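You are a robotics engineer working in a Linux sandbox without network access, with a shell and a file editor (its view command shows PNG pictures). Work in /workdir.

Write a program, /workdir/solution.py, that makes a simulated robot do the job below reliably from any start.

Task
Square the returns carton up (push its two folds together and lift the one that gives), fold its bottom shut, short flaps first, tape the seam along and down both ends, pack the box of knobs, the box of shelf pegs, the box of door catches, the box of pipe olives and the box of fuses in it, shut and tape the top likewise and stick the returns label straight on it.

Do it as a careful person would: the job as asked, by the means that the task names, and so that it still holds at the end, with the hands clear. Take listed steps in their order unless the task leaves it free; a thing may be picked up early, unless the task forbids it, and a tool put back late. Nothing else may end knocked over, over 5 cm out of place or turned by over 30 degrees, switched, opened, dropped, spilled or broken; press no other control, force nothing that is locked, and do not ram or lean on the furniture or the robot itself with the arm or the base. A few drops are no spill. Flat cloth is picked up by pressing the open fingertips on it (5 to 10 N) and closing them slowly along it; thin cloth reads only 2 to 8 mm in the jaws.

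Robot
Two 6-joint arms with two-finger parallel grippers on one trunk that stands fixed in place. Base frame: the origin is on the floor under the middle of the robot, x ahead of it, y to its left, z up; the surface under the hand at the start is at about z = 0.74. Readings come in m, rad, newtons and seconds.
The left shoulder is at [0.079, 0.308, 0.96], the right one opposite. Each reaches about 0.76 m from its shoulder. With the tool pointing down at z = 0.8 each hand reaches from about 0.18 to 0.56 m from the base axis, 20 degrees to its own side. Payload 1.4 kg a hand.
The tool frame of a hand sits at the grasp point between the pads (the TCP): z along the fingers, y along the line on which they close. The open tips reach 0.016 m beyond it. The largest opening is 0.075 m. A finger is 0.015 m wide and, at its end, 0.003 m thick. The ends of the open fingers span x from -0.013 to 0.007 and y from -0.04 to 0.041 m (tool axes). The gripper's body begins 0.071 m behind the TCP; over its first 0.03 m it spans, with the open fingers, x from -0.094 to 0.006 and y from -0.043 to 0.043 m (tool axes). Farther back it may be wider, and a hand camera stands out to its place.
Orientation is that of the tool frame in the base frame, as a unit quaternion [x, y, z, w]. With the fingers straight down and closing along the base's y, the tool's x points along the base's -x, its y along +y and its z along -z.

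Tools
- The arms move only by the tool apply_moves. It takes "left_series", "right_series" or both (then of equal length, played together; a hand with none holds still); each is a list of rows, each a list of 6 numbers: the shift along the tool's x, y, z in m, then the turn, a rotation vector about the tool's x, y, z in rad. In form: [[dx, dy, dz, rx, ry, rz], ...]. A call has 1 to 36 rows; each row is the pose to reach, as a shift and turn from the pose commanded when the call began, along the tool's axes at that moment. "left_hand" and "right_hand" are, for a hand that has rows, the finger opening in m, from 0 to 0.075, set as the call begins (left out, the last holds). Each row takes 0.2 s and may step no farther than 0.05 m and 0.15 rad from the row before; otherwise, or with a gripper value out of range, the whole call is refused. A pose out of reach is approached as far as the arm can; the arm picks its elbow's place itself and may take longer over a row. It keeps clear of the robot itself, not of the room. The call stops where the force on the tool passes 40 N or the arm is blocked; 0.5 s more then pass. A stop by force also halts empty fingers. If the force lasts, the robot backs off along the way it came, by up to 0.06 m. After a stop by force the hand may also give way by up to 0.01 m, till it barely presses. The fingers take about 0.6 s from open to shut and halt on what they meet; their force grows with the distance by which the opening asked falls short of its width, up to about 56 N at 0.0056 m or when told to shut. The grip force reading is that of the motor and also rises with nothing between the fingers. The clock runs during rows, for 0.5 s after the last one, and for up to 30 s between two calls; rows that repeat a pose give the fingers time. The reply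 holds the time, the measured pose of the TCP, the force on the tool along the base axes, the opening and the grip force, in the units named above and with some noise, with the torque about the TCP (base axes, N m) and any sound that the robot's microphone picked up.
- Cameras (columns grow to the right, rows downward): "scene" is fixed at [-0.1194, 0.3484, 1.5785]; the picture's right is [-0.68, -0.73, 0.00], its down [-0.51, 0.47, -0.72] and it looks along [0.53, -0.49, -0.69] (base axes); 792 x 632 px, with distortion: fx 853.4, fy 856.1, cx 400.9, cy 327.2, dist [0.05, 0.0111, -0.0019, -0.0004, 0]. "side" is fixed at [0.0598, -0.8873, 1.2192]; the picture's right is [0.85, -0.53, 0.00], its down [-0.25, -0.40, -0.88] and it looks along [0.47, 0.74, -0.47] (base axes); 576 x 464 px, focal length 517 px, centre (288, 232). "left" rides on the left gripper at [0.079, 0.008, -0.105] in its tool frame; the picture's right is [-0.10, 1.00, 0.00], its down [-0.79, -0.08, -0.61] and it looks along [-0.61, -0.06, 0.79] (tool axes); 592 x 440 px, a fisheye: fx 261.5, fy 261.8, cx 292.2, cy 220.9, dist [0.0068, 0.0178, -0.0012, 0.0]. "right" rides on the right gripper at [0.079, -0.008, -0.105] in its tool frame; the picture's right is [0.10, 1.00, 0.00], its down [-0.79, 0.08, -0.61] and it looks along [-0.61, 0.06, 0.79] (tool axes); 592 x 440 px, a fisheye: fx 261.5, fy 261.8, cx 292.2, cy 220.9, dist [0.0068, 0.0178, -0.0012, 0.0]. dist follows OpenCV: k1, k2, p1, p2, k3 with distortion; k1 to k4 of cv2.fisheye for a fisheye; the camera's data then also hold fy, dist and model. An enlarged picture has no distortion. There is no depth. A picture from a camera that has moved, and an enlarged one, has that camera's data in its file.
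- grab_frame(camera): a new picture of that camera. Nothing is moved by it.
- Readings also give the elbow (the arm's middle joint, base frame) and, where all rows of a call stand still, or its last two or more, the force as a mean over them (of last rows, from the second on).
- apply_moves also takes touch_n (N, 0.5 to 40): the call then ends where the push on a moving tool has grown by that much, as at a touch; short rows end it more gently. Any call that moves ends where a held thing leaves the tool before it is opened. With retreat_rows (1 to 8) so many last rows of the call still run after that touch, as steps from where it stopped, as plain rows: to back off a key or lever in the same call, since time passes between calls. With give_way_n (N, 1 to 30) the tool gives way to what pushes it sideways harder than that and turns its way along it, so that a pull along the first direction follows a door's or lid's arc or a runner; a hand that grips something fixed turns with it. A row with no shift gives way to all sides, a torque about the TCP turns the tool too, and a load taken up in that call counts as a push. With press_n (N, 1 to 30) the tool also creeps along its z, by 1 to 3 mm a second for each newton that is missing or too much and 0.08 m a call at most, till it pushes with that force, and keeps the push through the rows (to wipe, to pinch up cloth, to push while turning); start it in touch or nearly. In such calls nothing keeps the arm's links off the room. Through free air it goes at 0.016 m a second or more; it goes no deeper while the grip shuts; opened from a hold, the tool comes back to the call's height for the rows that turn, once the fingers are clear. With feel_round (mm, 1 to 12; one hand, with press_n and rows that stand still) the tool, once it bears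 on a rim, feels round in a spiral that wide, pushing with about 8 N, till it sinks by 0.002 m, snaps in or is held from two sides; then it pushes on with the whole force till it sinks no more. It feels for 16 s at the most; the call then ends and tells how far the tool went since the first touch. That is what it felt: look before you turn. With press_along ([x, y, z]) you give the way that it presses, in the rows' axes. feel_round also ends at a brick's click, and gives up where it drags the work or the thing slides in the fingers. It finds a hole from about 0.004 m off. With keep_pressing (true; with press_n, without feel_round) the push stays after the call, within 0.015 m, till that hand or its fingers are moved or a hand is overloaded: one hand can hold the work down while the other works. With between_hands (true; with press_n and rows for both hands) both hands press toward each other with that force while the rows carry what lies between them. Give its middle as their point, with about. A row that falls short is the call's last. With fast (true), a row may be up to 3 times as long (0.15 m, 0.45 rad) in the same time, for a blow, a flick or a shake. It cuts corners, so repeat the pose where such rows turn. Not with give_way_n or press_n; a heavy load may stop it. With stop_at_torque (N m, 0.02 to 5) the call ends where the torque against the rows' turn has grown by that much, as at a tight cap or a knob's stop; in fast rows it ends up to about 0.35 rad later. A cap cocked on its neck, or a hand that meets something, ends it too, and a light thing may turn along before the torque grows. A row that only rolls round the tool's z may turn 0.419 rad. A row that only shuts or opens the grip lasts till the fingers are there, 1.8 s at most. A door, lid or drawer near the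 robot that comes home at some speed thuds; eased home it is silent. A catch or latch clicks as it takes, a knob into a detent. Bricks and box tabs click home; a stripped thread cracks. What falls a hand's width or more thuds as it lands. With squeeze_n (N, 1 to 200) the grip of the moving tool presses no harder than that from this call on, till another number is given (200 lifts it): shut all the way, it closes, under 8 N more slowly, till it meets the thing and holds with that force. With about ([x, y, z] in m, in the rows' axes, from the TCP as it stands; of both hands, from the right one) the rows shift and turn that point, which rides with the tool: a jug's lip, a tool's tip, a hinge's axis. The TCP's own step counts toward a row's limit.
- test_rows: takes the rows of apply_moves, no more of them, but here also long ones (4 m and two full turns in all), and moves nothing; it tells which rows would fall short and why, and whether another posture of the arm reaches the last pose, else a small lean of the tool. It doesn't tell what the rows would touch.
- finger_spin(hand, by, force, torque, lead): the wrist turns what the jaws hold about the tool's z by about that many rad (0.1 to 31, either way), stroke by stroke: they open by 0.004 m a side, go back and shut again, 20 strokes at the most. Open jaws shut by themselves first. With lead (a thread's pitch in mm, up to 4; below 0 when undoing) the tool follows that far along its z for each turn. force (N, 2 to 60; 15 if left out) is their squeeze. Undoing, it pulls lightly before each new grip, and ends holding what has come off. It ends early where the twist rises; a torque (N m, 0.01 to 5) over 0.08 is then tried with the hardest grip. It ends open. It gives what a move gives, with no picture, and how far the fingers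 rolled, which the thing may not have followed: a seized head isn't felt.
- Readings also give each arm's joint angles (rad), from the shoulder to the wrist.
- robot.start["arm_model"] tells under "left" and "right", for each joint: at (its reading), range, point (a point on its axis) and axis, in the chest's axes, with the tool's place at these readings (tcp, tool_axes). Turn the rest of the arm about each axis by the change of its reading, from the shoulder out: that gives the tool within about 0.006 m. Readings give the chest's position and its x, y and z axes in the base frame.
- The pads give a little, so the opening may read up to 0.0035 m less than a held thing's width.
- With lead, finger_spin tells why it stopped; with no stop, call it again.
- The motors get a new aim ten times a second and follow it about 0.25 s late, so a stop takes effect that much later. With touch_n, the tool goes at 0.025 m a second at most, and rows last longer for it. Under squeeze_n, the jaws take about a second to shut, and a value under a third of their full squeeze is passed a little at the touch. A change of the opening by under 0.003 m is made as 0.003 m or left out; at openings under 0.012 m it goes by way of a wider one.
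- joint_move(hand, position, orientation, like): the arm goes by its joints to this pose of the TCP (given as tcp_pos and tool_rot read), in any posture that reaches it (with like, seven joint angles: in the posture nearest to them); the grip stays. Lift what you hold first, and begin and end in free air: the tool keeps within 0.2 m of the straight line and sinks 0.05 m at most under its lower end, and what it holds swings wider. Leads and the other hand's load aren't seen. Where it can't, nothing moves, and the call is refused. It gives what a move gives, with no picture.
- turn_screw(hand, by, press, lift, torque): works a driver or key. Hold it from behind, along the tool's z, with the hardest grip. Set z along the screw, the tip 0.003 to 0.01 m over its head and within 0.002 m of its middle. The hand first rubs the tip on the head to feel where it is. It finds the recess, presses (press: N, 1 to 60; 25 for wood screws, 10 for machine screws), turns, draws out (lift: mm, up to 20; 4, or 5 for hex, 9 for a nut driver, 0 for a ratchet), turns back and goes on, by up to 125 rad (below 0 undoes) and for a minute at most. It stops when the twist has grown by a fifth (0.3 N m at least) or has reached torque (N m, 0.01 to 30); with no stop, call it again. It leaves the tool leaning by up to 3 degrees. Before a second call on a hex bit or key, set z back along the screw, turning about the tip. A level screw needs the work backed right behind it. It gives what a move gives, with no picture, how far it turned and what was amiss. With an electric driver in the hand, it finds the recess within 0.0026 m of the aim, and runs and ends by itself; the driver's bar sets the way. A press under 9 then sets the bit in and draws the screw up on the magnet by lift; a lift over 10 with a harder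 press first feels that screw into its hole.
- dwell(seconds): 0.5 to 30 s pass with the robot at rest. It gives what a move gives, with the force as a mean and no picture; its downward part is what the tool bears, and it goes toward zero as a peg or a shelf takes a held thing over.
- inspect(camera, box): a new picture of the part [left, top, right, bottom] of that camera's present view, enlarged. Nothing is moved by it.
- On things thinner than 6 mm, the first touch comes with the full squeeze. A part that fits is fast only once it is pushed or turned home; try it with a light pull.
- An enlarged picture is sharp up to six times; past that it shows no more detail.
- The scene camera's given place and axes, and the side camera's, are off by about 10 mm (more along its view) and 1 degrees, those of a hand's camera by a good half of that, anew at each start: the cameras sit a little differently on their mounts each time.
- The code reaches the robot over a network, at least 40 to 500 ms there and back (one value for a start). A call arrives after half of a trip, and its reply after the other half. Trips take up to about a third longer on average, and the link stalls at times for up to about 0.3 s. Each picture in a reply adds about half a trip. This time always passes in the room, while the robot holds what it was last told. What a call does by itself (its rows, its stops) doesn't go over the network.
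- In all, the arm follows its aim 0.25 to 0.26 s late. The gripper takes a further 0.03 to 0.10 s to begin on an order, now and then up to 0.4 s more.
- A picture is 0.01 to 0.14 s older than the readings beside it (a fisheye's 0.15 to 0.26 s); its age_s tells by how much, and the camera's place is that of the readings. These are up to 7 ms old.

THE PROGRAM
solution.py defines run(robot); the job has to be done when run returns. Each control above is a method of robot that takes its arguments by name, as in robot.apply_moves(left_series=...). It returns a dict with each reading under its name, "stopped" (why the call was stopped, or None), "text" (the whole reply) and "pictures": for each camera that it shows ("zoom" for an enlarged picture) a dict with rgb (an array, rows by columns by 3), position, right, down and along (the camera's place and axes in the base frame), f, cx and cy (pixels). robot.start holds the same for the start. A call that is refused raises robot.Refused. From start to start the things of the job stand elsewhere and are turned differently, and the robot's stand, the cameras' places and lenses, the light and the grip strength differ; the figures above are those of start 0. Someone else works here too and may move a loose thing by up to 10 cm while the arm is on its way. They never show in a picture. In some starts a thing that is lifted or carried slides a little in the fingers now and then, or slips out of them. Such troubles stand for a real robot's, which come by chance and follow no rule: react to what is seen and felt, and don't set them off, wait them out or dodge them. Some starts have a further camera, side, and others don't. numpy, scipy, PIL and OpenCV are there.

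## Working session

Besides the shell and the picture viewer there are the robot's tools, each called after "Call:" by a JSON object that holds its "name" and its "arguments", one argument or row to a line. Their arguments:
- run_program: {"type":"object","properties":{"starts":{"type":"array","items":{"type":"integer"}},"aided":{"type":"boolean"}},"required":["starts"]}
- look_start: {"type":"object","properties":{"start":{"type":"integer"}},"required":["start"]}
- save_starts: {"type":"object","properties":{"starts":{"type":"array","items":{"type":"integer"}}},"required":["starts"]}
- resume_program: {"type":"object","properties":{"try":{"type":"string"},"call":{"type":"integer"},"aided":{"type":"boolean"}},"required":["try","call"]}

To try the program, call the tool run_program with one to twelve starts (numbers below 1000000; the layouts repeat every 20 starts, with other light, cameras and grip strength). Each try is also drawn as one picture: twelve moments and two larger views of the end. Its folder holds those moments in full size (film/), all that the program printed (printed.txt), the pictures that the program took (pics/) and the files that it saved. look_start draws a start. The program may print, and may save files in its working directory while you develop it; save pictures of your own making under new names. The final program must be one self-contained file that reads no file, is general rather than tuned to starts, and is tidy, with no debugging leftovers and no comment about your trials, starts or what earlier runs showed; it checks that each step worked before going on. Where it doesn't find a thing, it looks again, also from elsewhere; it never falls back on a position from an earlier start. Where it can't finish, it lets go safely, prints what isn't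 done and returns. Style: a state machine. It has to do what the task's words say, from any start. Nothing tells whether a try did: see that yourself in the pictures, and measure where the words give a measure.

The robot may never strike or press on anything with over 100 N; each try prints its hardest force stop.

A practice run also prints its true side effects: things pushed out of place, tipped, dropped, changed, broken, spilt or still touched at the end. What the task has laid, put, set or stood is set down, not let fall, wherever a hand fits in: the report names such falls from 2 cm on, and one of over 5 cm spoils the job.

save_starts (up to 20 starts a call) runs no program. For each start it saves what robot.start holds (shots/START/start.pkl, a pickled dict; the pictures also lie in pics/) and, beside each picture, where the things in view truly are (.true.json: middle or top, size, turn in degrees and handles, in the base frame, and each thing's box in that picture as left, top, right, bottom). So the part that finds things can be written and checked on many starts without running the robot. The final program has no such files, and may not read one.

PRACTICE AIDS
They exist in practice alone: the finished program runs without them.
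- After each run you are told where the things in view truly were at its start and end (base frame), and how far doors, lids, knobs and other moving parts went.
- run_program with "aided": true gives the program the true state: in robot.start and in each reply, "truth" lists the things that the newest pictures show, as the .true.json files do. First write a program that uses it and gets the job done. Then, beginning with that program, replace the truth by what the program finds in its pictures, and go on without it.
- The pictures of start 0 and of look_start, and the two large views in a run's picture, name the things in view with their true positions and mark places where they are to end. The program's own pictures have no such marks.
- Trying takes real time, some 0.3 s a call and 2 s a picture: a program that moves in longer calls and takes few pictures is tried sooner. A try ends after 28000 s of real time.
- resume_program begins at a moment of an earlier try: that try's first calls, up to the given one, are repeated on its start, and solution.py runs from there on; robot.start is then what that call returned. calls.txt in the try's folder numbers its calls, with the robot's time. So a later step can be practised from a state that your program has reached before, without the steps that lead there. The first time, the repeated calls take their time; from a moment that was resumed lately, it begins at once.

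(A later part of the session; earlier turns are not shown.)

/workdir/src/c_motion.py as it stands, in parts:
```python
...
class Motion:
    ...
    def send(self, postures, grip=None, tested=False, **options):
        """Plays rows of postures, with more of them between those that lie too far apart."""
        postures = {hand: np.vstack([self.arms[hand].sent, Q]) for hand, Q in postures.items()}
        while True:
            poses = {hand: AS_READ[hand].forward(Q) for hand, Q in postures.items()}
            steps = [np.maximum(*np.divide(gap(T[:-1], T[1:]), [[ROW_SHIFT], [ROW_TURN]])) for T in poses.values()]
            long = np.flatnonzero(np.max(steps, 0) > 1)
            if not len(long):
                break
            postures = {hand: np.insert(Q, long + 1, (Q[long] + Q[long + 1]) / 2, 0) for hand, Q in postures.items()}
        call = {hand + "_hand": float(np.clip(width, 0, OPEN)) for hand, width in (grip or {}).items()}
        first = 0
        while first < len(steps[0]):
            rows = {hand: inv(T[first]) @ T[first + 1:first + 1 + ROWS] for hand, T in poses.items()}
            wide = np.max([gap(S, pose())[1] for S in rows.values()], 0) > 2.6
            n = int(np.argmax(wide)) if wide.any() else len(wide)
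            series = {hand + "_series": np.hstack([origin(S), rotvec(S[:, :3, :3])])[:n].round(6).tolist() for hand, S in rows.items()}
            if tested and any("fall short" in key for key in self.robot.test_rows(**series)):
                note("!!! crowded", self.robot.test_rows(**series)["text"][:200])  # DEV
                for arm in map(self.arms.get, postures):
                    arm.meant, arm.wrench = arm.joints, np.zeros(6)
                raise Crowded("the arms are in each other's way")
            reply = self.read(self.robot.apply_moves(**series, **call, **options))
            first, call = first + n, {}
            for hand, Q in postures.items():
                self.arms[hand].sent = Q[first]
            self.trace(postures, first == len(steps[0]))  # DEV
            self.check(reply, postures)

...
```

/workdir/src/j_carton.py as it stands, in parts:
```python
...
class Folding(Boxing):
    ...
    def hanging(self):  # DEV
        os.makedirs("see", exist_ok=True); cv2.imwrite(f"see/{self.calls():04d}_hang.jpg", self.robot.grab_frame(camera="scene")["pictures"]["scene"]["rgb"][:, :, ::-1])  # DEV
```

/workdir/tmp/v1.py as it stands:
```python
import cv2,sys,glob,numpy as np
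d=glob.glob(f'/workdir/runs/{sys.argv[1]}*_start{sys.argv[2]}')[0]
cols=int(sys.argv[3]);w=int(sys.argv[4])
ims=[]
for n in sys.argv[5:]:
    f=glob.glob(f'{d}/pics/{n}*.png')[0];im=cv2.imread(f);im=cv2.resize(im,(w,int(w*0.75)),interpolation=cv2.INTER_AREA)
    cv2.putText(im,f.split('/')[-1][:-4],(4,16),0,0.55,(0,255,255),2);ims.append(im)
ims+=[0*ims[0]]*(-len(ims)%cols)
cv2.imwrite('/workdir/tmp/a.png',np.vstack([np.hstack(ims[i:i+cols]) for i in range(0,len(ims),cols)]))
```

View /workdir/tmp/a.png

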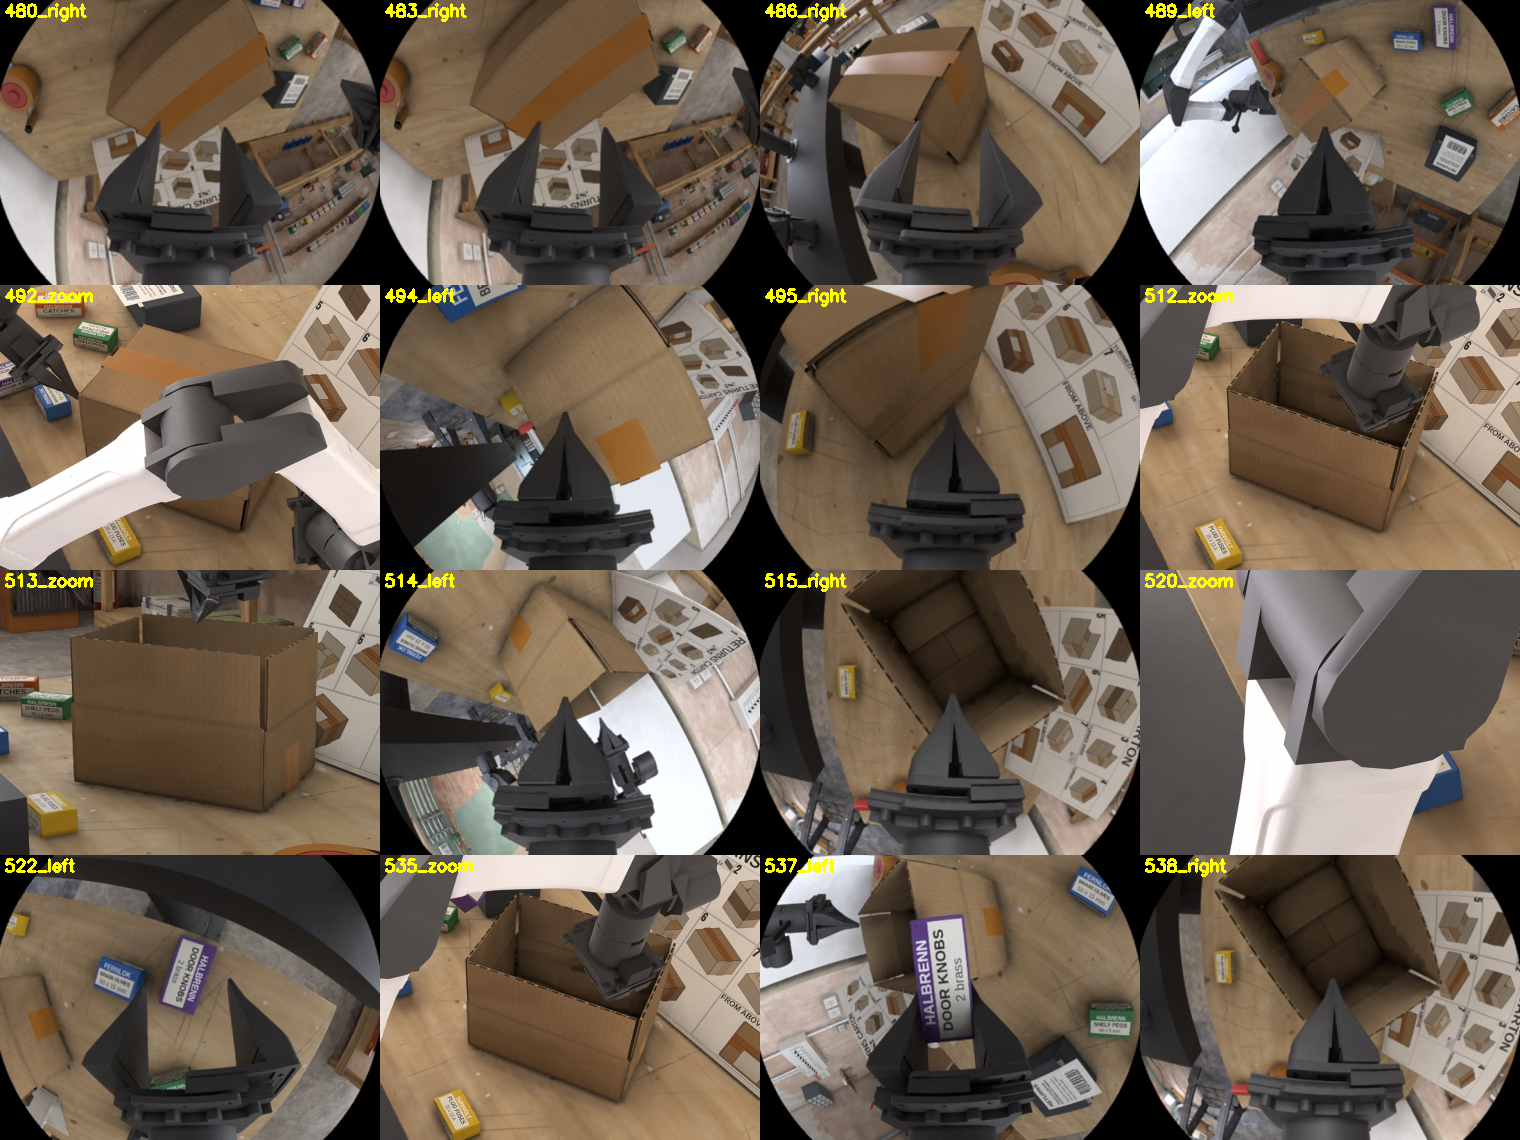

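```bash
cd /workdir; sed -n 215,292p src/g_bench.py; grep -n "play" src/d_things.py; grep -n "def grip" -A28 src/c_motion.py; grep -n "def retreat" -A25 src/*.py | cut -d- -f3-
```

```text
        return fit

    def confirm_carton(self, hands=HANDS):
        """Looks at the carton once more before touching it."""
        before = self.carton.T
        self.eyes.loosen(carton_doubt(0.003, 0.015, 0.005))
        self.watch(hands)
        distance, angle = gap(before, self.carton.T)
        if distance > 0.02 or angle > 0.15:
            raise Moved("the carton has moved")

    def find(self, name):
        """Searches the table for a thing, from one place after another."""
        thing, hunch, likely = self.things[name], None, None
        middle = at(thing.T, thing.heart)
        self.room.pop(name, None)
        for reach, offset in ((0.15, NOWHERE), (0.2, 0.05 * X), (0.2, -0.05 * X), (0.7, 0.15 * Y), (0.7, -0.15 * Y), (0.7, 0.1 * X)):
            target = at(hunch.T, hunch.heart) if hunch else middle + offset
            hand = "left" if target[1] > -0.1 else "right"
            self.make_way(OTHER[hand], [block(pose(target + 0.2 * Z), 0.2, 0.2, 0.4)])
            self.travel({hand: self.vantage(hand, target, self.arms[OTHER[hand]].balls(), (0.24, 0.3, 0.38), downward)})
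            views = [self.eyes.take(camera) for camera in (*self.eyes.fixed, hand)]
            spans = [np.clip(middle[i] + vec(-reach, reach), *limits) for i, limits in enumerate(self.table)]
            found, merit = self.eyes.locate(thing.postures(), views, *spans, self.screens())
            self.show("find " + name, views, self.eyes.last)  # DEV
            again = found and hunch and gap(found.T, hunch.T)[0] < 0.012
            if merit > SURE and (again or np.array_equal(found.size, thing.postures()[0].size)):
                return self.enter(name, found)
            hunch, likely = (None, found) if again else (found, likely)
        self.enter(name, likely or thing)
        if not likely:
            raise Trouble(f"the {name} can't be found")

    def confirm(self, name, hand):
        """Looks at a thing from close by, before it is touched or after it has been put down."""
        thing = self.things[name]
        views = self.views(corners(thing.bounds()), [hand])
        fit = self.eyes.refine(thing, views, doubt(0.005, 0.1, 0.003), self.screens(name), starts=(30, 4, 1))
        self.show("confirm " + name, views, fit)  # DEV
        if fit.merit > 0.58:
            self.enter(name, fit.thing.placed(level(fit.thing.T, origin(thing.T)[2])))
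        else:
            self.find(name)
        distance, angle = gap(thing.T, self.things[name].T)
        return distance < 0.02 and angle < 0.3

    def grasp(self, hand, name, grip, opening, skew=0.0, squeeze=None):
        """Grips a thing with the tool at a pose in the thing's frame; a skewed grip turns it into line."""
        def place():
            return self.things[name].T @ pose(R=rot(Z, skew)) @ grip

        self.approach(hand, chained(over(place(), 0.07), place()), opening)
        arm = self.arms[hand]
        if not self.confirm(name, hand) or arm.linkage.inverse(over(place(), vec(0.04, 0)))[1].min() < 0:
            raise Moved(f"the {name} isn't where it was thought to be")
        thing = self.things[name]
        self.taken_from.setdefault(name, thing.T)
        self.move({hand: over(place(), 0.04)})
        self.settle(hand)
        self.move({hand: place()}, speed=0.07)
        self.settle(hand)
        off = self.off_course(hand)
        if off[2] > 0.008 or abs(off @ axis(arm.goal, 1)) > 0.01 or norm(off) > 0.016:
            self.move({hand: over(place(), 0.05)})
            raise Trouble(f"the {hand} hand doesn't get down round the {name}")
        self.grip({hand: 0}, squeeze_n=squeeze or thing.squeeze)
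        across, size = np.abs(axis(grip, 1)), 2 * thing.bounds()[0][1]
        if not size[np.argmax(across)] - 0.008 < arm.width < across @ size + 0.008:
            raise Trouble(f"the {hand} hand has missed the {name}")
        off, jaws = self.off_course(hand), axis(arm.goal, 1)
        grip, balls = shifted(grip, along(inv(thing.T), off - (off @ jaws) * jaws)), thing.balls()
        arm.take(thing.weight, at(inv(grip), thing.middle), np.column_stack([at(inv(grip), balls[:, :3]), balls[:, 3]]))
        self.holding[hand] = name, grip, arm.width
        del self.room[name]

    def pick(self, hand, name, grip, opening, skew=0.0):
        self.grasp(hand, name, grip, opening, skew)
        self.move({hand: over(self.arms[hand].goal, 0.05)})
79:    weight, middle, squeeze, play = 4.0, GUN_MIDDLE, 200, 0.0025
211:    weight, middle, squeeze, play = 1.0, NOWHERE, 15, 0.008
213:    def grip(self, widths, hold=2, **options):
214-        self.move({}, grip=widths, hold=hold, **options)
215-
216-    def off_course(self, hand):
217-        arm = self.arms[hand]
218-        return origin(arm.now) - origin(arm.goal)
219-
220-    def settle(self, *hands, within=0.002):
221-        """Takes up what the joints' friction has left of the way to the poses that are meant.
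222-        A hand that is farther off has met something, and is left as it is."""
223-        for most in (0.014, 0.022, 0.022):
224-            postures = {}
225-            for arm in map(self.arms.get, hands):
226-                distance, angle = gap(arm.now, arm.goal)
227-                if within < max(distance, 0.1 * angle) < most:
228-                    left = np.clip(arm.linkage.step(arm.meant, nudge_between(arm.now, arm.goal)), -0.06, 0.06)
229-                    trend = np.where(np.abs(left) > 0.002, np.sign(left), arm.trend)
230-                    arm.trim = arm.trim + np.where(trend * arm.trend > 0, left, 0)
231-                    arm.trend = trend
232-                    postures[arm.hand] = arm.commands(arm.goal[None], arm.wrench[None]).repeat(2, 0)
233-            if not postures:
234-                return
235-            self.send(postures)
236-            hands, within = list(postures), 1.4 * within
237-
238-    def way(self, hand, T, width, other, margin, wary=0.0):
239-        """Postures along a free way to a pose, with the other arm in the posture given, if any; or None.
240-        A wary way keeps so much farther from that arm."""
241-        arm, solid = self.arms[hand], self.blocks()
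src/g_bench.py:106:    def retreat(self, hands):
        """Draws some hands off their work, each the way that is the freest and keeps off the other arm."""
        paths = {}
        for arm in map(self.arms.get, hands):
            T, other = arm.goal, self.arms[OTHER[arm.hand]]
            home, away = (unit(way * (1, 1, 0)) for way in (SHOULDER[arm.hand] - origin(T), origin(T) - origin(other.goal)))
            ways = chained(hovering(T), backed(T, 0.05), raised(T, 0.06), shifted(T, 0.04 * (Z + [home, away])), raised(T, 0.02))
            apart = off_balls(*arm.balls(arm.linkage.inverse(ways)[0]), *other.balls())
            score = np.minimum(self.rate(arm.hand, ways[:, None], arm.width, held=arm.held), 0.02) + 0.5 * np.minimum(apart, 0.035)
            paths[arm.hand] = ways[np.argmax(score)]
        if paths:
            self.move(paths, speed=0.12)

    def make_way(self, hand, blocks):
        """Parks an arm if it is in one of some blocks."""
        if gaps_of(self.arms[hand].balls(), blocks) < 0:
            self.travel({hand: PARKED[hand]})

    def face(self, hand, points, normal, least):
        """Takes a hand's camera to where it sees some points of a surface, near enough to its normal (a cosine)."""
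        def worth(Q, poses):
            eyes = origin(poses @ HAND_CAMERA)
            return 10 * (np.minimum(unit(eyes - middle) @ normal, least) - screened(eyes[:, None], points, self.carton.blocks()).mean(1))

        middle = points.mean(0)
        self.travel({hand: self.vantage(hand, middle, self.arms[OTHER[hand]].balls(), (0.22, 0.28, 0.36), worth)})
```

```bash
cd /workdir; grep -n "BOXES = " -A8 src/*.py | cut -c1-200; cat runs/077_start331/pics/537_left.json | head -40; for n in 522 523 524 525 526 527 528 529 530 531 532 533 534 535; do ls runs/077_start331/pics/${n}_* 2>/dev/null; done; head -c 600 runs/077_start331/pics/522_left.json
```

```text
src/d_things.py:199:BOXES = {"knobs": ((0.085, 0.045, 0.036), Colour((3, 5.4), (-75, -20), (0.22, 3))),
src/d_things.py-200-         "shelf pegs": ((0.07, 0.045, 0.03), Colour((3, 5.4), (120, 190), (0.24, 3))),
src/d_things.py-201-         "door catches": ((0.09, 0.04, 0.034), Colour((3.3, 5.4), (46, 64), (0.9, 3))),
src/d_things.py-202-         "pipe olives": ((0.06, 0.042, 0.032), Colour((3, 5.4), (220, 255), (0.3, 3))),
src/d_things.py-203-         "fuses": ((0.065, 0.04, 0.028), Colour((3.3, 5.4), (75, 92), (0.9, 3)))}
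src/d_things.py-204-PRINT = Colour((3.9, 6), (-200, 200), (-1, 0.24))
src/d_things.py-205-WHITE = Colour((4.7, 6), (-200, 200), (-1, 0.25))
src/d_things.py-206-WOOD = Colour((4.2, 5.6), (54, 80), (0.28, 0.85))
src/d_things.py-207-
{"position": [0.315, 0.09, 1.0344], "right": [-0.1852, 0.6179, -0.7642], "down": [0.6666, 0.6504, 0.3643], "along": [0.7221, -0.4419, -0.5322], "f": 261.5, "cx": 292.2, "cy": 220.9, "fy": 261.8, "dist": [0.0068, 0.0178, -0.0012, 0.0], "model": "fisheye", "age_s": 0.177}runs/077_start331/pics/522_left.json
runs/077_start331/pics/522_left.png
runs/077_start331/pics/535_zoom.json
runs/077_start331/pics/535_zoom.png
{"position": [0.2168, 0.1555, 0.9688], "right": [-0.343, 0.9358, -0.0807], "down": [0.9114, 0.3524, 0.2124], "along": [0.2272, -0.0007, -0.9739], "f": 261.5, "cx": 292.2, "cy": 220.9, "fy": 261.8, "dist": [0.0068, 0.0178, -0.0012, 0.0], "model": "fisheye", "age_s": 0.171}
```

```bash
cd /workdir; ./py tmp/v1.py 077 331 2 760 522_ 537_ 546_ 547_
```

```text
(no output)
```

View /workdir/tmp/a.png

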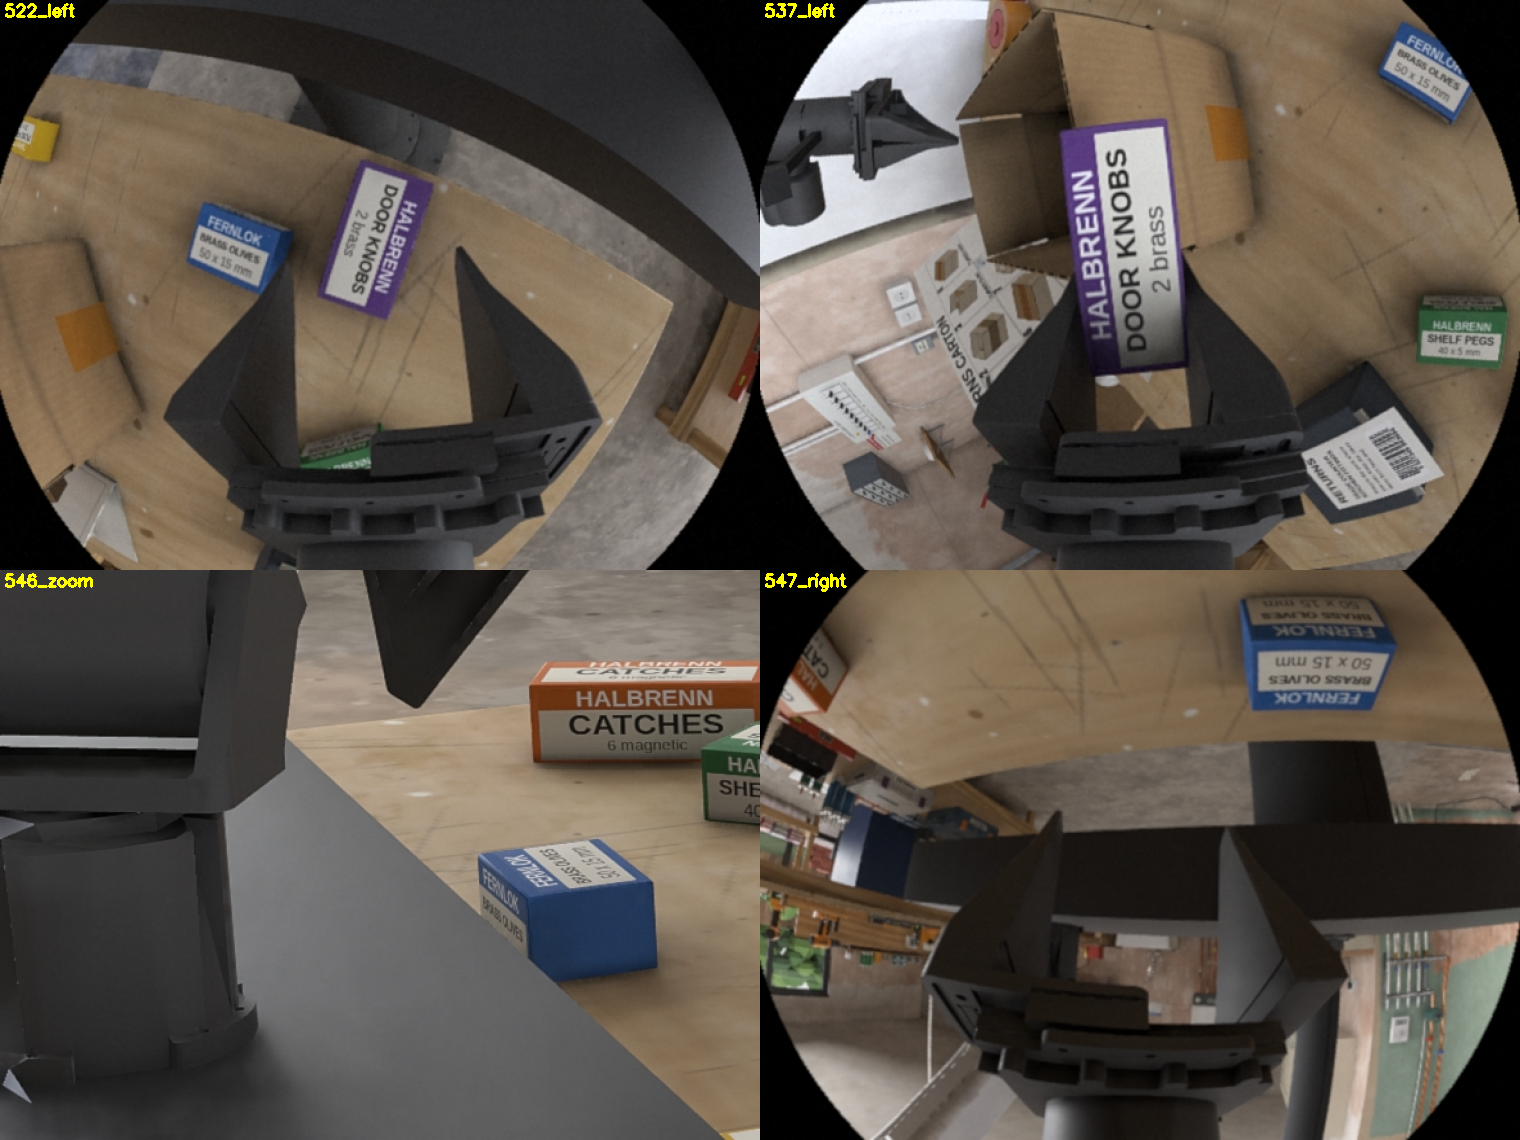

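```bash
cd /workdir; grep -n "def turn_over" -B60 -A75 src/j_carton.py | cut -d- -f2- | sed -n 1,150p; awk '$2>545 && $2<745' runs/077_start302/calls.txt | tr '\n' ';' | sed 's/ s / /g;s/apply_moves/M/g;s/test_rows/t/g;s/grab_frame/G/g;s/inspect/I/g'
```

```text
    def plan_clasp(self, lines, half=END):
        """How well two fingertips can press on opposite walls of the carton along some lines, and a function that
        gives each hand's poses and push for that. A tip is to touch with one corner only: an edge creeps as the wall turns."""
        R = aimed(*choices(rad(np.arange(-180, 180, 15)), rad(np.arange(20, 81, 10)), rad(np.arange(-180, 180, 30))))
        chosen, scores = {}, []
        for hand, arm in self.arms.items():
            room, strain = self.rate(hand, wall_finger(hand, R, half, lines[[0, -1]], off=0.03)[0], but=["carton"]), 0.7
            for line in lines[:, None]:
                poses, push = wall_finger(hand, R, half, line, CLASP)
                wrench, walls = np.hstack([push, 0 * push]), [block(line[0], 2 * half - BOARD, 0.3, 0.3)]
                room = np.minimum(room, self.rate(hand, poses, but=["carton"], touched=walls, wrench=wrench))
                strain = np.maximum(strain, arm.strain(poses, arm.bearing(poses, wrench)[1])[:, 0])
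            x, y, z = np.abs(axis(lines[0], 0) @ R[:, 0]).T
            score = np.minimum(room, 0.012) + 0.01 * z + 0.03 * np.minimum(np.minimum(x, y), 0.3) - 0.02 * strain + self.whim(len(R))
            k = int(np.argmax(np.where(room > 0, score, -1)))
            chosen[hand] = R[k, 0]
            scores.append(room[k])
            note("  clasp", hand, room[k].round(3), strain[k].round(2), R[k, 0, :, 2].round(2), x[k].round(2), y[k].round(2))  # DEV
        return min(scores), lambda hand, *how: wall_finger(hand, chosen[hand], half, *how)

    def clasp(self, fingers, line):
        """Presses a fingertip on either side of the carton, where a line in its frame comes out.
        If one of them slides off its spot under the load, it is set on again with a lead."""
        self.travel({hand: fingers(hand, self.carton.T @ line, 0, 0.03)[0] for hand in HANDS}, dict.fromkeys(HANDS, 0))
        self.confirm_carton()
        line = self.carton.T @ line
        self.carry(fingers, line, 0, 0.01, speed=0.1)
        self.settle(*HANDS)
        for last in (False, False, True):
            self.carry(fingers, line, 0)
            self.carry(fingers, line)
            misses = [along(line, (0, 1, 1) * along(inv(line), at(arm.now, TIP) - at(arm.goal, TIP))) for arm in self.arms.values()]
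            note("  clasp misses", (1000 * np.array(misses)).round(1).tolist())  # DEV
            if last or np.max(np.abs(misses) * (0.6, 0.6, 1)) < 0.004:
                return
            self.carry(fingers, line, 0, 0.008, speed=0.08)
            for arm, miss in zip(self.arms.values(), misses):
                arm.trim = arm.trim - arm.linkage.step(arm.meant, np.append(np.clip(miss, -0.008, 0.008), NOWHERE))
            self.carry(fingers, line, 0, 0.006)

    def carry(self, fingers, lines, force=CLASP, off=0.0, speed=0.05, hold=0):
        self.move({hand: Path(*fingers(hand, lines.reshape(-1, 4, 4), force, off)) for hand in HANDS}, speed, hold=hold)

    def unclasp(self, fingers, line, carton):
        self.carry(fingers, line, 0, 0.03, speed=0.06)
        self.eyes.expect(carton, carton_doubt(0.012, 0.06, 0.01, dict.fromkeys(range(4), 0.07)))
        self.stand_back()
        self.watch()

    def slide(self, goal):
        """Slides the shut carton over the table, held by its ends or by its long walls."""
        way = between(self.carton.T, goal.T, np.linspace(0, 1, 7))
        plans = [(*self.plan_clasp(way[::3] @ line, half), line)
                 for line, half in ((pose(), END), (pose(R=rot(Z, -SHUT)), WIDTH / 2 + BOARD))]
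        _, fingers, line = plans[best(np.array([plan[0] for plan in plans]), "slide the carton into place")]
        self.clasp(fingers, line)
        self.carry(fingers, way @ line, hold=2)
        self.unclasp(fingers, goal.T @ line, goal)

508:    def turn_over(self):
        """Lifts the carton between two fingertips that lie toward its open end, so that it swings round,
        carries it to the site and rolls it down onto its taped bottom. While it stands on its flaps,
        the fingertips lie a little to one side, so that it tips."""
        def lifting():
            start = self.carton.T @ pivot
            height = origin(start)[2]
            return level(start, height) @ pose(vec(0, way * vec(0, 0.015, 0.035, 0.05), vec(0, 0.37, 0.66, 1) * (TABLE + radius + 0.026 - height)))

        way = -1 if axis(self.carton.T, 2) @ axis(self.top_site, 1) > 0.5 else 1
        aside, up = 0.024 * (axis(self.carton.T, 2)[2] < -0.5), 0.04
        pivot, edge = pose((0, way * aside, up)), WIDTH / 2 + BOARD / 2
        radius, last = math.hypot(edge + aside, LID + up), math.atan2(edge + aside, LID + up)
        arc, radii = last * vec(-0.2, 0, 0.25, 0.5, 0.75, 1), radius + vec(0.024, 0.01, -0.003, -0.006, -0.006, -0.005)
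        for farther in (0.015, 0, 0.03):
            down = self.top_site @ pose(vec(0, way * (radii * np.sin(arc) - edge) + farther * (way > 0), radii * np.cos(arc)))
            down = chained(down, self.top_site @ pose((0, way * aside, LID + up - 0.004)))
            score, fingers = self.plan_clasp(chained(lifting()[[0, -1]], down[[0, 3, -2, -1]]))
            if score > 0.003:
                break
        best(np.array([score]), "turn the carton over")
        self.clasp(fingers, pivot)
        self.carry(fingers, lifting()[1:], speed=0.04, hold=4)
        self.hanging()  # DEV
        self.carry(fingers, between(lifting()[-1], down[0], vec(0.5, 1)), speed=0.06)
        self.hanging()  # DEV
        self.carry(fingers, down[1:], speed=0.045)
        self.unclasp(fingers, down[-1], self.carton.placed(self.top_site).grounded())

    def hanging(self):  # DEV
        os.makedirs("see", exist_ok=True); cv2.imwrite(f"see/{self.calls():04d}_hang.jpg", self.robot.grab_frame(camera="scene")["pictures"]["scene"]["rgb"][:, :, ::-1])  # DEV
436 546.0 M;437 546.9 M;438 547.8 M;439 549.9 M;440 554.1 M;441 556.9 M;442 561.9 M;443 563.7 M;444 564.6 joint_move;445 565.5 joint_move;446 566.4 M;447 567.7 M;448 569.1 M;449 569.4 t;450 572.5 M;451 572.7 I;452 573.0 I;453 573.3 G;454 573.6 G;455 574.0 G;456 574.3 G;457 575.5 t;458 579.2 M;459 579.4 I;460 579.7 I;461 580.1 G;462 580.3 G;463 582.3 M;464 583.4 M;465 585.5 M;466 587.2 M;467 588.2 M;468 589.1 M;469 591.2 M;470 595.3 M;471 598.4 M;472 603.5 M;473 605.8 M;474 606.1 t;475 608.6 M;476 608.8 I;477 609.1 I;478 609.4 G;479 609.7 G;480 610.9 t;481 612.6 M;482 612.7 I;483 613.0 I;484 613.3 G;485 613.6 G;486 615.2 M;487 618.5 M;488 620.4 M;489 621.9 M;490 622.1 I;491 622.4 I;492 622.7 G;493 623.0 G;494 623.6 t;495 626.3 M;496 626.6 I;497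 626.9 I;498 627.2 G;499 628.4 M;500 629.7 M;501 632.8 M;502 634.1 M;503 634.5 t;504 639.0 M;505 639.2 t;506 642.1 M;507 642.3 I;508 642.6 I;509 642.9 G;510 643.2 G;511 646.4 M;512 647.5 M;513 648.7 M;514 649.8 M;515 651.6 M;516 655.0 M;517 656.0 M;518 657.3 M;519 659.2 M;520 659.6 t;521 664.5 M;522 664.7 t;523 667.6 M;524 668.9 M;525 670.0 M;526 671.3 M;527 673.0 M;528 673.2 I;529 673.7 I;530 674.0 G;531 674.4 t;532 678.9 M;533 679.1 t;534 680.2 M;535 680.4 I;536 680.7 I;537 681.0 G;538 681.3 G;539 681.8 t;540 685.9 M;541 686.0 I;542 686.4 I;543 686.7 G;544 687.0 G;545 688.5 M;546 691.8 M;547 693.3 M;548 694.8 M;549 695.0 I;550 695.3 I;551 695.6 G;552 695.9 G;553 696.5 t;554 699.3 M;555 699.5 I;556 699.8 I;557 700.1 G;558 701.3 M;559 702.6 M;560 703.7 M;561 706.8 M;562 708.2 M;563 708.5 t;564 713.1 M;565 713.4 t;566 716.3 M;567 716.5 I;568 716.8 I;569 717.1 G;570 717.3 G;571 720.7 M;572 721.8 M;573 722.9 M;574 724.6 M;575 728.0 M;576 728.9 M;577 730.2 M;578 732.1 M;579 732.6 t;580 737.3 M;581 737.5 t;582 740.5 M;583 741.8 M;584 742.9 M;585 744.2 M;
```

```bash
cd /workdir; cat > tmp/v2.py <<'E'
"""tile pictures by call number: run start cols w calls..."""
import cv2,sys,glob,os,numpy as np
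d=glob.glob(f'/workdir/runs/{sys.argv[1]}*_start{sys.argv[2]}')[0]
cols=int(sys.argv[3]);w=int(sys.argv[4])
calls=[int(l.split()[0]) for l in open(d+'/calls.txt') if 'grab_frame' in l or 'inspect' in l]
fs=sorted(glob.glob(d+'/pics/*.png'),key=lambda f:int(os.path.basename(f).split('_')[0]))[-len(calls):]
ims=[]
for n in sys.argv[5:]:
    if n.startswith('f'): f=sorted(glob.glob(d+'/film/*.png'))[int(n[1:])]
    else: f=fs[calls.index(int(n))]
    im=cv2.imread(f);im=cv2.resize(im,(w,int(w*0.75)),interpolation=cv2.INTER_AREA)
    cv2.putText(im,n+' '+f.split('/')[-1][:-4],(4,16),0,0.55,(0,255,255),2);ims.append(im)
ims+=[0*ims[0]]*(-len(ims)%cols)
cv2.imwrite('/workdir/tmp/a.png',np.vstack([np.hstack(ims[i:i+cols]) for i in range(0,len(ims),cols)]))
E
awk '$2>505 && $2<548' runs/077_start302/calls.txt | tr '\n' ';' | sed 's/ s / /g;s/apply_moves/M/g;s/test_rows/t/g;s/grab_frame/G/g;s/inspect/I/g'; ./py tmp/v2.py 077 302 4 380 451 452 453 454 459 460 461 462 476 477 478 479 490 491 492 493
```

```text
399 506.3 M;400 506.8 t;401 511.7 M;402 512.0 t;403 514.3 M;404 515.6 M;405 516.7 M;406 518.0 M;407 519.8 M;408 519.9 I;409 520.3 I;410 520.6 G;411 521.0 t;412 524.3 M;413 524.5 I;414 524.9 I;415 525.2 G;416 525.5 G;417 526.0 t;418 527.0 M;419 527.2 G;420 527.6 t;421 530.9 M;422 531.0 G;423 531.4 t;424 532.6 M;425 532.8 G;426 533.5 t;427 537.5 M;428 537.7 I;429 538.0 I;430 538.3 G;431 538.6 G;432 539.9 M;433 541.0 M;434 542.1 M;435 544.3 M;436 546.0 M;437 546.9 M;438 547.8 M;
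```

View /workdir/tmp/a.png

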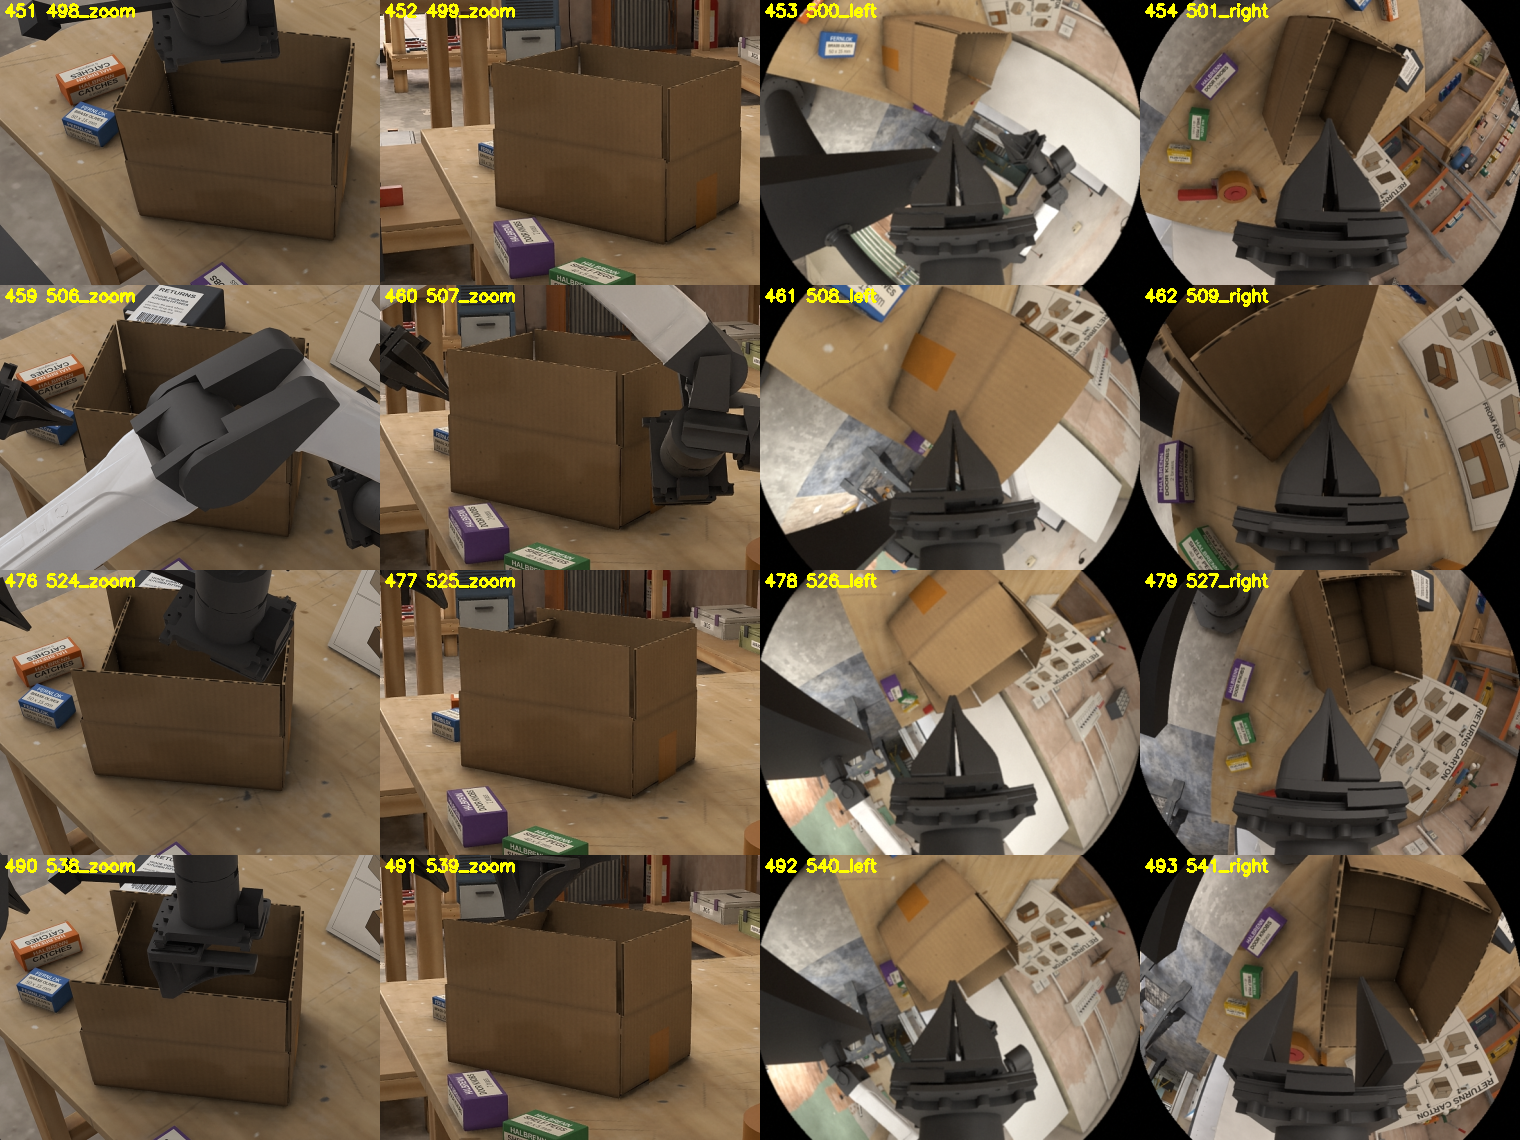

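```bash
cd /workdir; sed -n 132,215p src/g_bench.py; sed -n 150,212p src/c_motion.py
```

```text
    def stand_back(self, hands=HANDS):
        """Takes hands to where they see the carton."""
        def worth(Q, poses):
            """The arm is not to hide the carton from the scene camera."""
            middles, radii = self.arms[hand].balls(Q)
            return 300 * self.whim(len(Q)) - 2.5 * behind(origin(self.eyes.fixed["scene"].T), points, middles, radii).mean(-1)

        target, points, goals = origin(self.carton.T), corners(self.carton.blocks()[1::3] + self.carton.blocks()[::3]), {}
        for hand in hands:
            other = OTHER[hand]
            balls = self.swept(other, goals[other], OPEN) if other in goals else self.arms[other].balls()
            goals[hand] = self.vantage(hand, target, balls, worth=worth)
        self.travel(goals)

    def views(self, P, hands=HANDS):
        """New views of some points, from the fixed cameras and from the hands that face them."""
        views = [self.eyes.take(name, P) for name in self.eyes.fixed]
        for arm in map(self.arms.get, hands):
            rays = unit(at(inv(arm.linkage.camera(arm.joints)), P))
            if np.mean((rays[:, 2] > 0.55) & (rays[:, 1] < 0.3)) > 0.15:
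                views.append(self.eyes.take(arm.hand))
        return views

    def shapes(self):
        """The shapes that the carton may have come to."""
        return [self.carton]

    def watch(self, hands=HANDS, sure=0.68):
        """Looks at the carton. Where too little of its outline is as expected, searches for it, also in other shapes."""
        views, others = self.views(corners(self.carton.blocks()), hands), self.screens("carton")
        fit = self.eyes.fit(views, others)
        self.show("watch", views, fit)  # DEV
        if fit.share < sure:
            views = [self.eyes.take(name) for name in self.eyes.fixed] + [view for view in views if view.camera in HANDS]
            fit = self.seek(views, others, self.shapes(), fit)
        fit = self.unfold(views, others, fit)
        if fit.share < 0.5 or fit.count < 40:
            raise Trouble("the carton isn't seen")
        self.eyes.believe(fit)
        for view, T in zip(views, fit.cameras):
            view.T = T
        self.views_seen = views

    def seek(self, views, others, shapes, fit):
        """The best fit of the carton in any of some shapes, anywhere near."""
        known = self.eyes.carton, self.eyes.cov.copy()
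        for shape, reach, turn in [(shape, *how) for how in ((0.14, 36), (0.2, 88)) for shape in shapes]:
            if turn > 36 and fit.share > 0.65:
                break
            tilt = 0.08 if np.abs(Z @ shape.T[:3, :3]).max() < 0.99 else 0.004
            loose = carton_doubt(0.01, 0.06, 0.1, dict.fromkeys(range(4), 0.15), height=0.003 + 0.1 * tilt, tilt=tilt)
            for guess in search(views[-3:], shape, reach, rad(np.arange(-turn, turn + 1, 4)), 3):
                self.eyes.expect(guess, loose)
                trial = self.eyes.fit(views, others, starts=(16, 4))
                if trial.evidence > fit.evidence + 10:
                    fit, known = trial, (guess, self.eyes.cov.copy())
            if fit.share > 0.85:
                break
        self.eyes.carton, self.eyes.cov = known
        self.show("seek", views, fit)  # DEV
        return fit

    def unfold(self, views, others, fit):
        """A better fit, where one of the upper flaps stands otherwise than it was thought to."""
        met, carton = np.concatenate(fit.met), fit.thing
        for side in range(4):
            own = met[fit.part == 3 * side + 1]
            if len(own) < 6 or np.mean(own > 0.3) > 0.7:
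                continue
            angles = rad(np.arange(-20, 116 if self.state > State.STAND else 32, 4))
            scores = [sum(evidence(Outline(view, carton.folded([side], angle), others).met(1.5)) for view in views)
                      for angle in angles]
            carton = carton.folded([side], angles[int(np.argmax(scores))])
        if max(abs(angle - fit.thing.flaps[key]) for key, angle in carton.flaps.items()) < rad(6):
            return fit
        known = self.eyes.carton, self.eyes.cov.copy()
        self.eyes.expect(carton, carton_doubt(0.004, 0.03, 0.03, dict.fromkeys(range(4), 0.06), height=0.002))
        trial = self.eyes.fit(views, others, starts=(8, 1))
        self.show("unfold", views, trial)  # DEV
        if trial.evidence > fit.evidence + 5:
            return trial
        self.eyes.carton, self.eyes.cov = known
        return fit
        marks = np.concatenate([[0], np.cumsum(lengths + 1e-6)])
        stops = [0] + [marks[i + 1] for i in range(count) if i == count - 1 or lengths[i:i + 2].max() > 1]
        rows = np.concatenate([np.linspace(a, b, math.ceil(b - a) + 1)[1:] for a, b in zip(stops, stops[1:])])
        place = np.interp(np.pad(rows, (0, hold), "edge"), marks, np.arange(count + 1))
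        i = np.minimum(place.astype(int), count - 1)
        s = place - i
        self.send({hand: self.arms[hand].commands(between(poses[i], poses[i + 1], s),
                                                  wrench[i] + times(s, wrench[i + 1] - wrench[i]), brief)
                   for hand, (poses, wrench) in ways.items()}, grip, **options)

    def send(self, postures, grip=None, tested=False, **options):
        """Plays rows of postures, with more of them between those that lie too far apart."""
        postures = {hand: np.vstack([self.arms[hand].sent, Q]) for hand, Q in postures.items()}
        while True:
            poses = {hand: AS_READ[hand].forward(Q) for hand, Q in postures.items()}
            steps = [np.maximum(*np.divide(gap(T[:-1], T[1:]), [[ROW_SHIFT], [ROW_TURN]])) for T in poses.values()]
            long = np.flatnonzero(np.max(steps, 0) > 1)
            if not len(long):
                break
            postures = {hand: np.insert(Q, long + 1, (Q[long] + Q[long + 1]) / 2, 0) for hand, Q in postures.items()}
        call = {hand + "_hand": float(np.clip(width, 0, OPEN)) for hand, width in (grip or {}).items()}
        first = 0
        while first < len(steps[0]):
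            rows = {hand: inv(T[first]) @ T[first + 1:first + 1 + ROWS] for hand, T in poses.items()}
            wide = np.max([gap(S, pose())[1] for S in rows.values()], 0) > 2.6
            n = int(np.argmax(wide)) if wide.any() else len(wide)
            series = {hand + "_series": np.hstack([origin(S), rotvec(S[:, :3, :3])])[:n].round(6).tolist() for hand, S in rows.items()}
            if tested and any("fall short" in key for key in self.robot.test_rows(**series)):
                note("!!! crowded", self.robot.test_rows(**series)["text"][:200])  # DEV
                for arm in map(self.arms.get, postures):
                    arm.meant, arm.wrench = arm.joints, np.zeros(6)
                raise Crowded("the arms are in each other's way")
            reply = self.read(self.robot.apply_moves(**series, **call, **options))
            first, call = first + n, {}
            for hand, Q in postures.items():
                self.arms[hand].sent = Q[first]
            self.trace(postures, first == len(steps[0]))  # DEV
            self.check(reply, postures)

    def check(self, reply, hands):
        """Raises Trouble if a call was cut short, with the commanded poses known again."""
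        short = [key for key in reply if key.startswith(("left hand", "right hand"))]
        if not reply["stopped"] and not short:
            return
        for hand in sorted(HANDS, key=lambda hand: hand in hands):
            self.anchor(self.arms[hand])
        why = reply["stopped"] or short[0]
        if "robot's body" in reply["text"]:
            self.room["robot"] = [(T, half + 0.01) for T, half in self.room["robot"]]
        raise (Slipped if "left the tool" in why else Blocked if "blocked" in why else Trouble)(why.split(";")[0])

    def anchor(self, arm):
        """Commands an arm to stay where it is, with what it holds."""
        arm.rest()
        Q, loaded = arm.bearing(arm.goal, arm.wrench)
        arm.sent = arm.readings + loaded - Q
        T = AS_READ[arm.hand].forward(arm.sent)
        try:
            self.read(self.robot.joint_move(hand=arm.hand, position=origin(T).tolist(), like=arm.angles,
                                            orientation=Rotation.from_matrix(T[:3, :3]).as_quat().tolist()))
        except self.robot.Refused:
            arm.rest()
```

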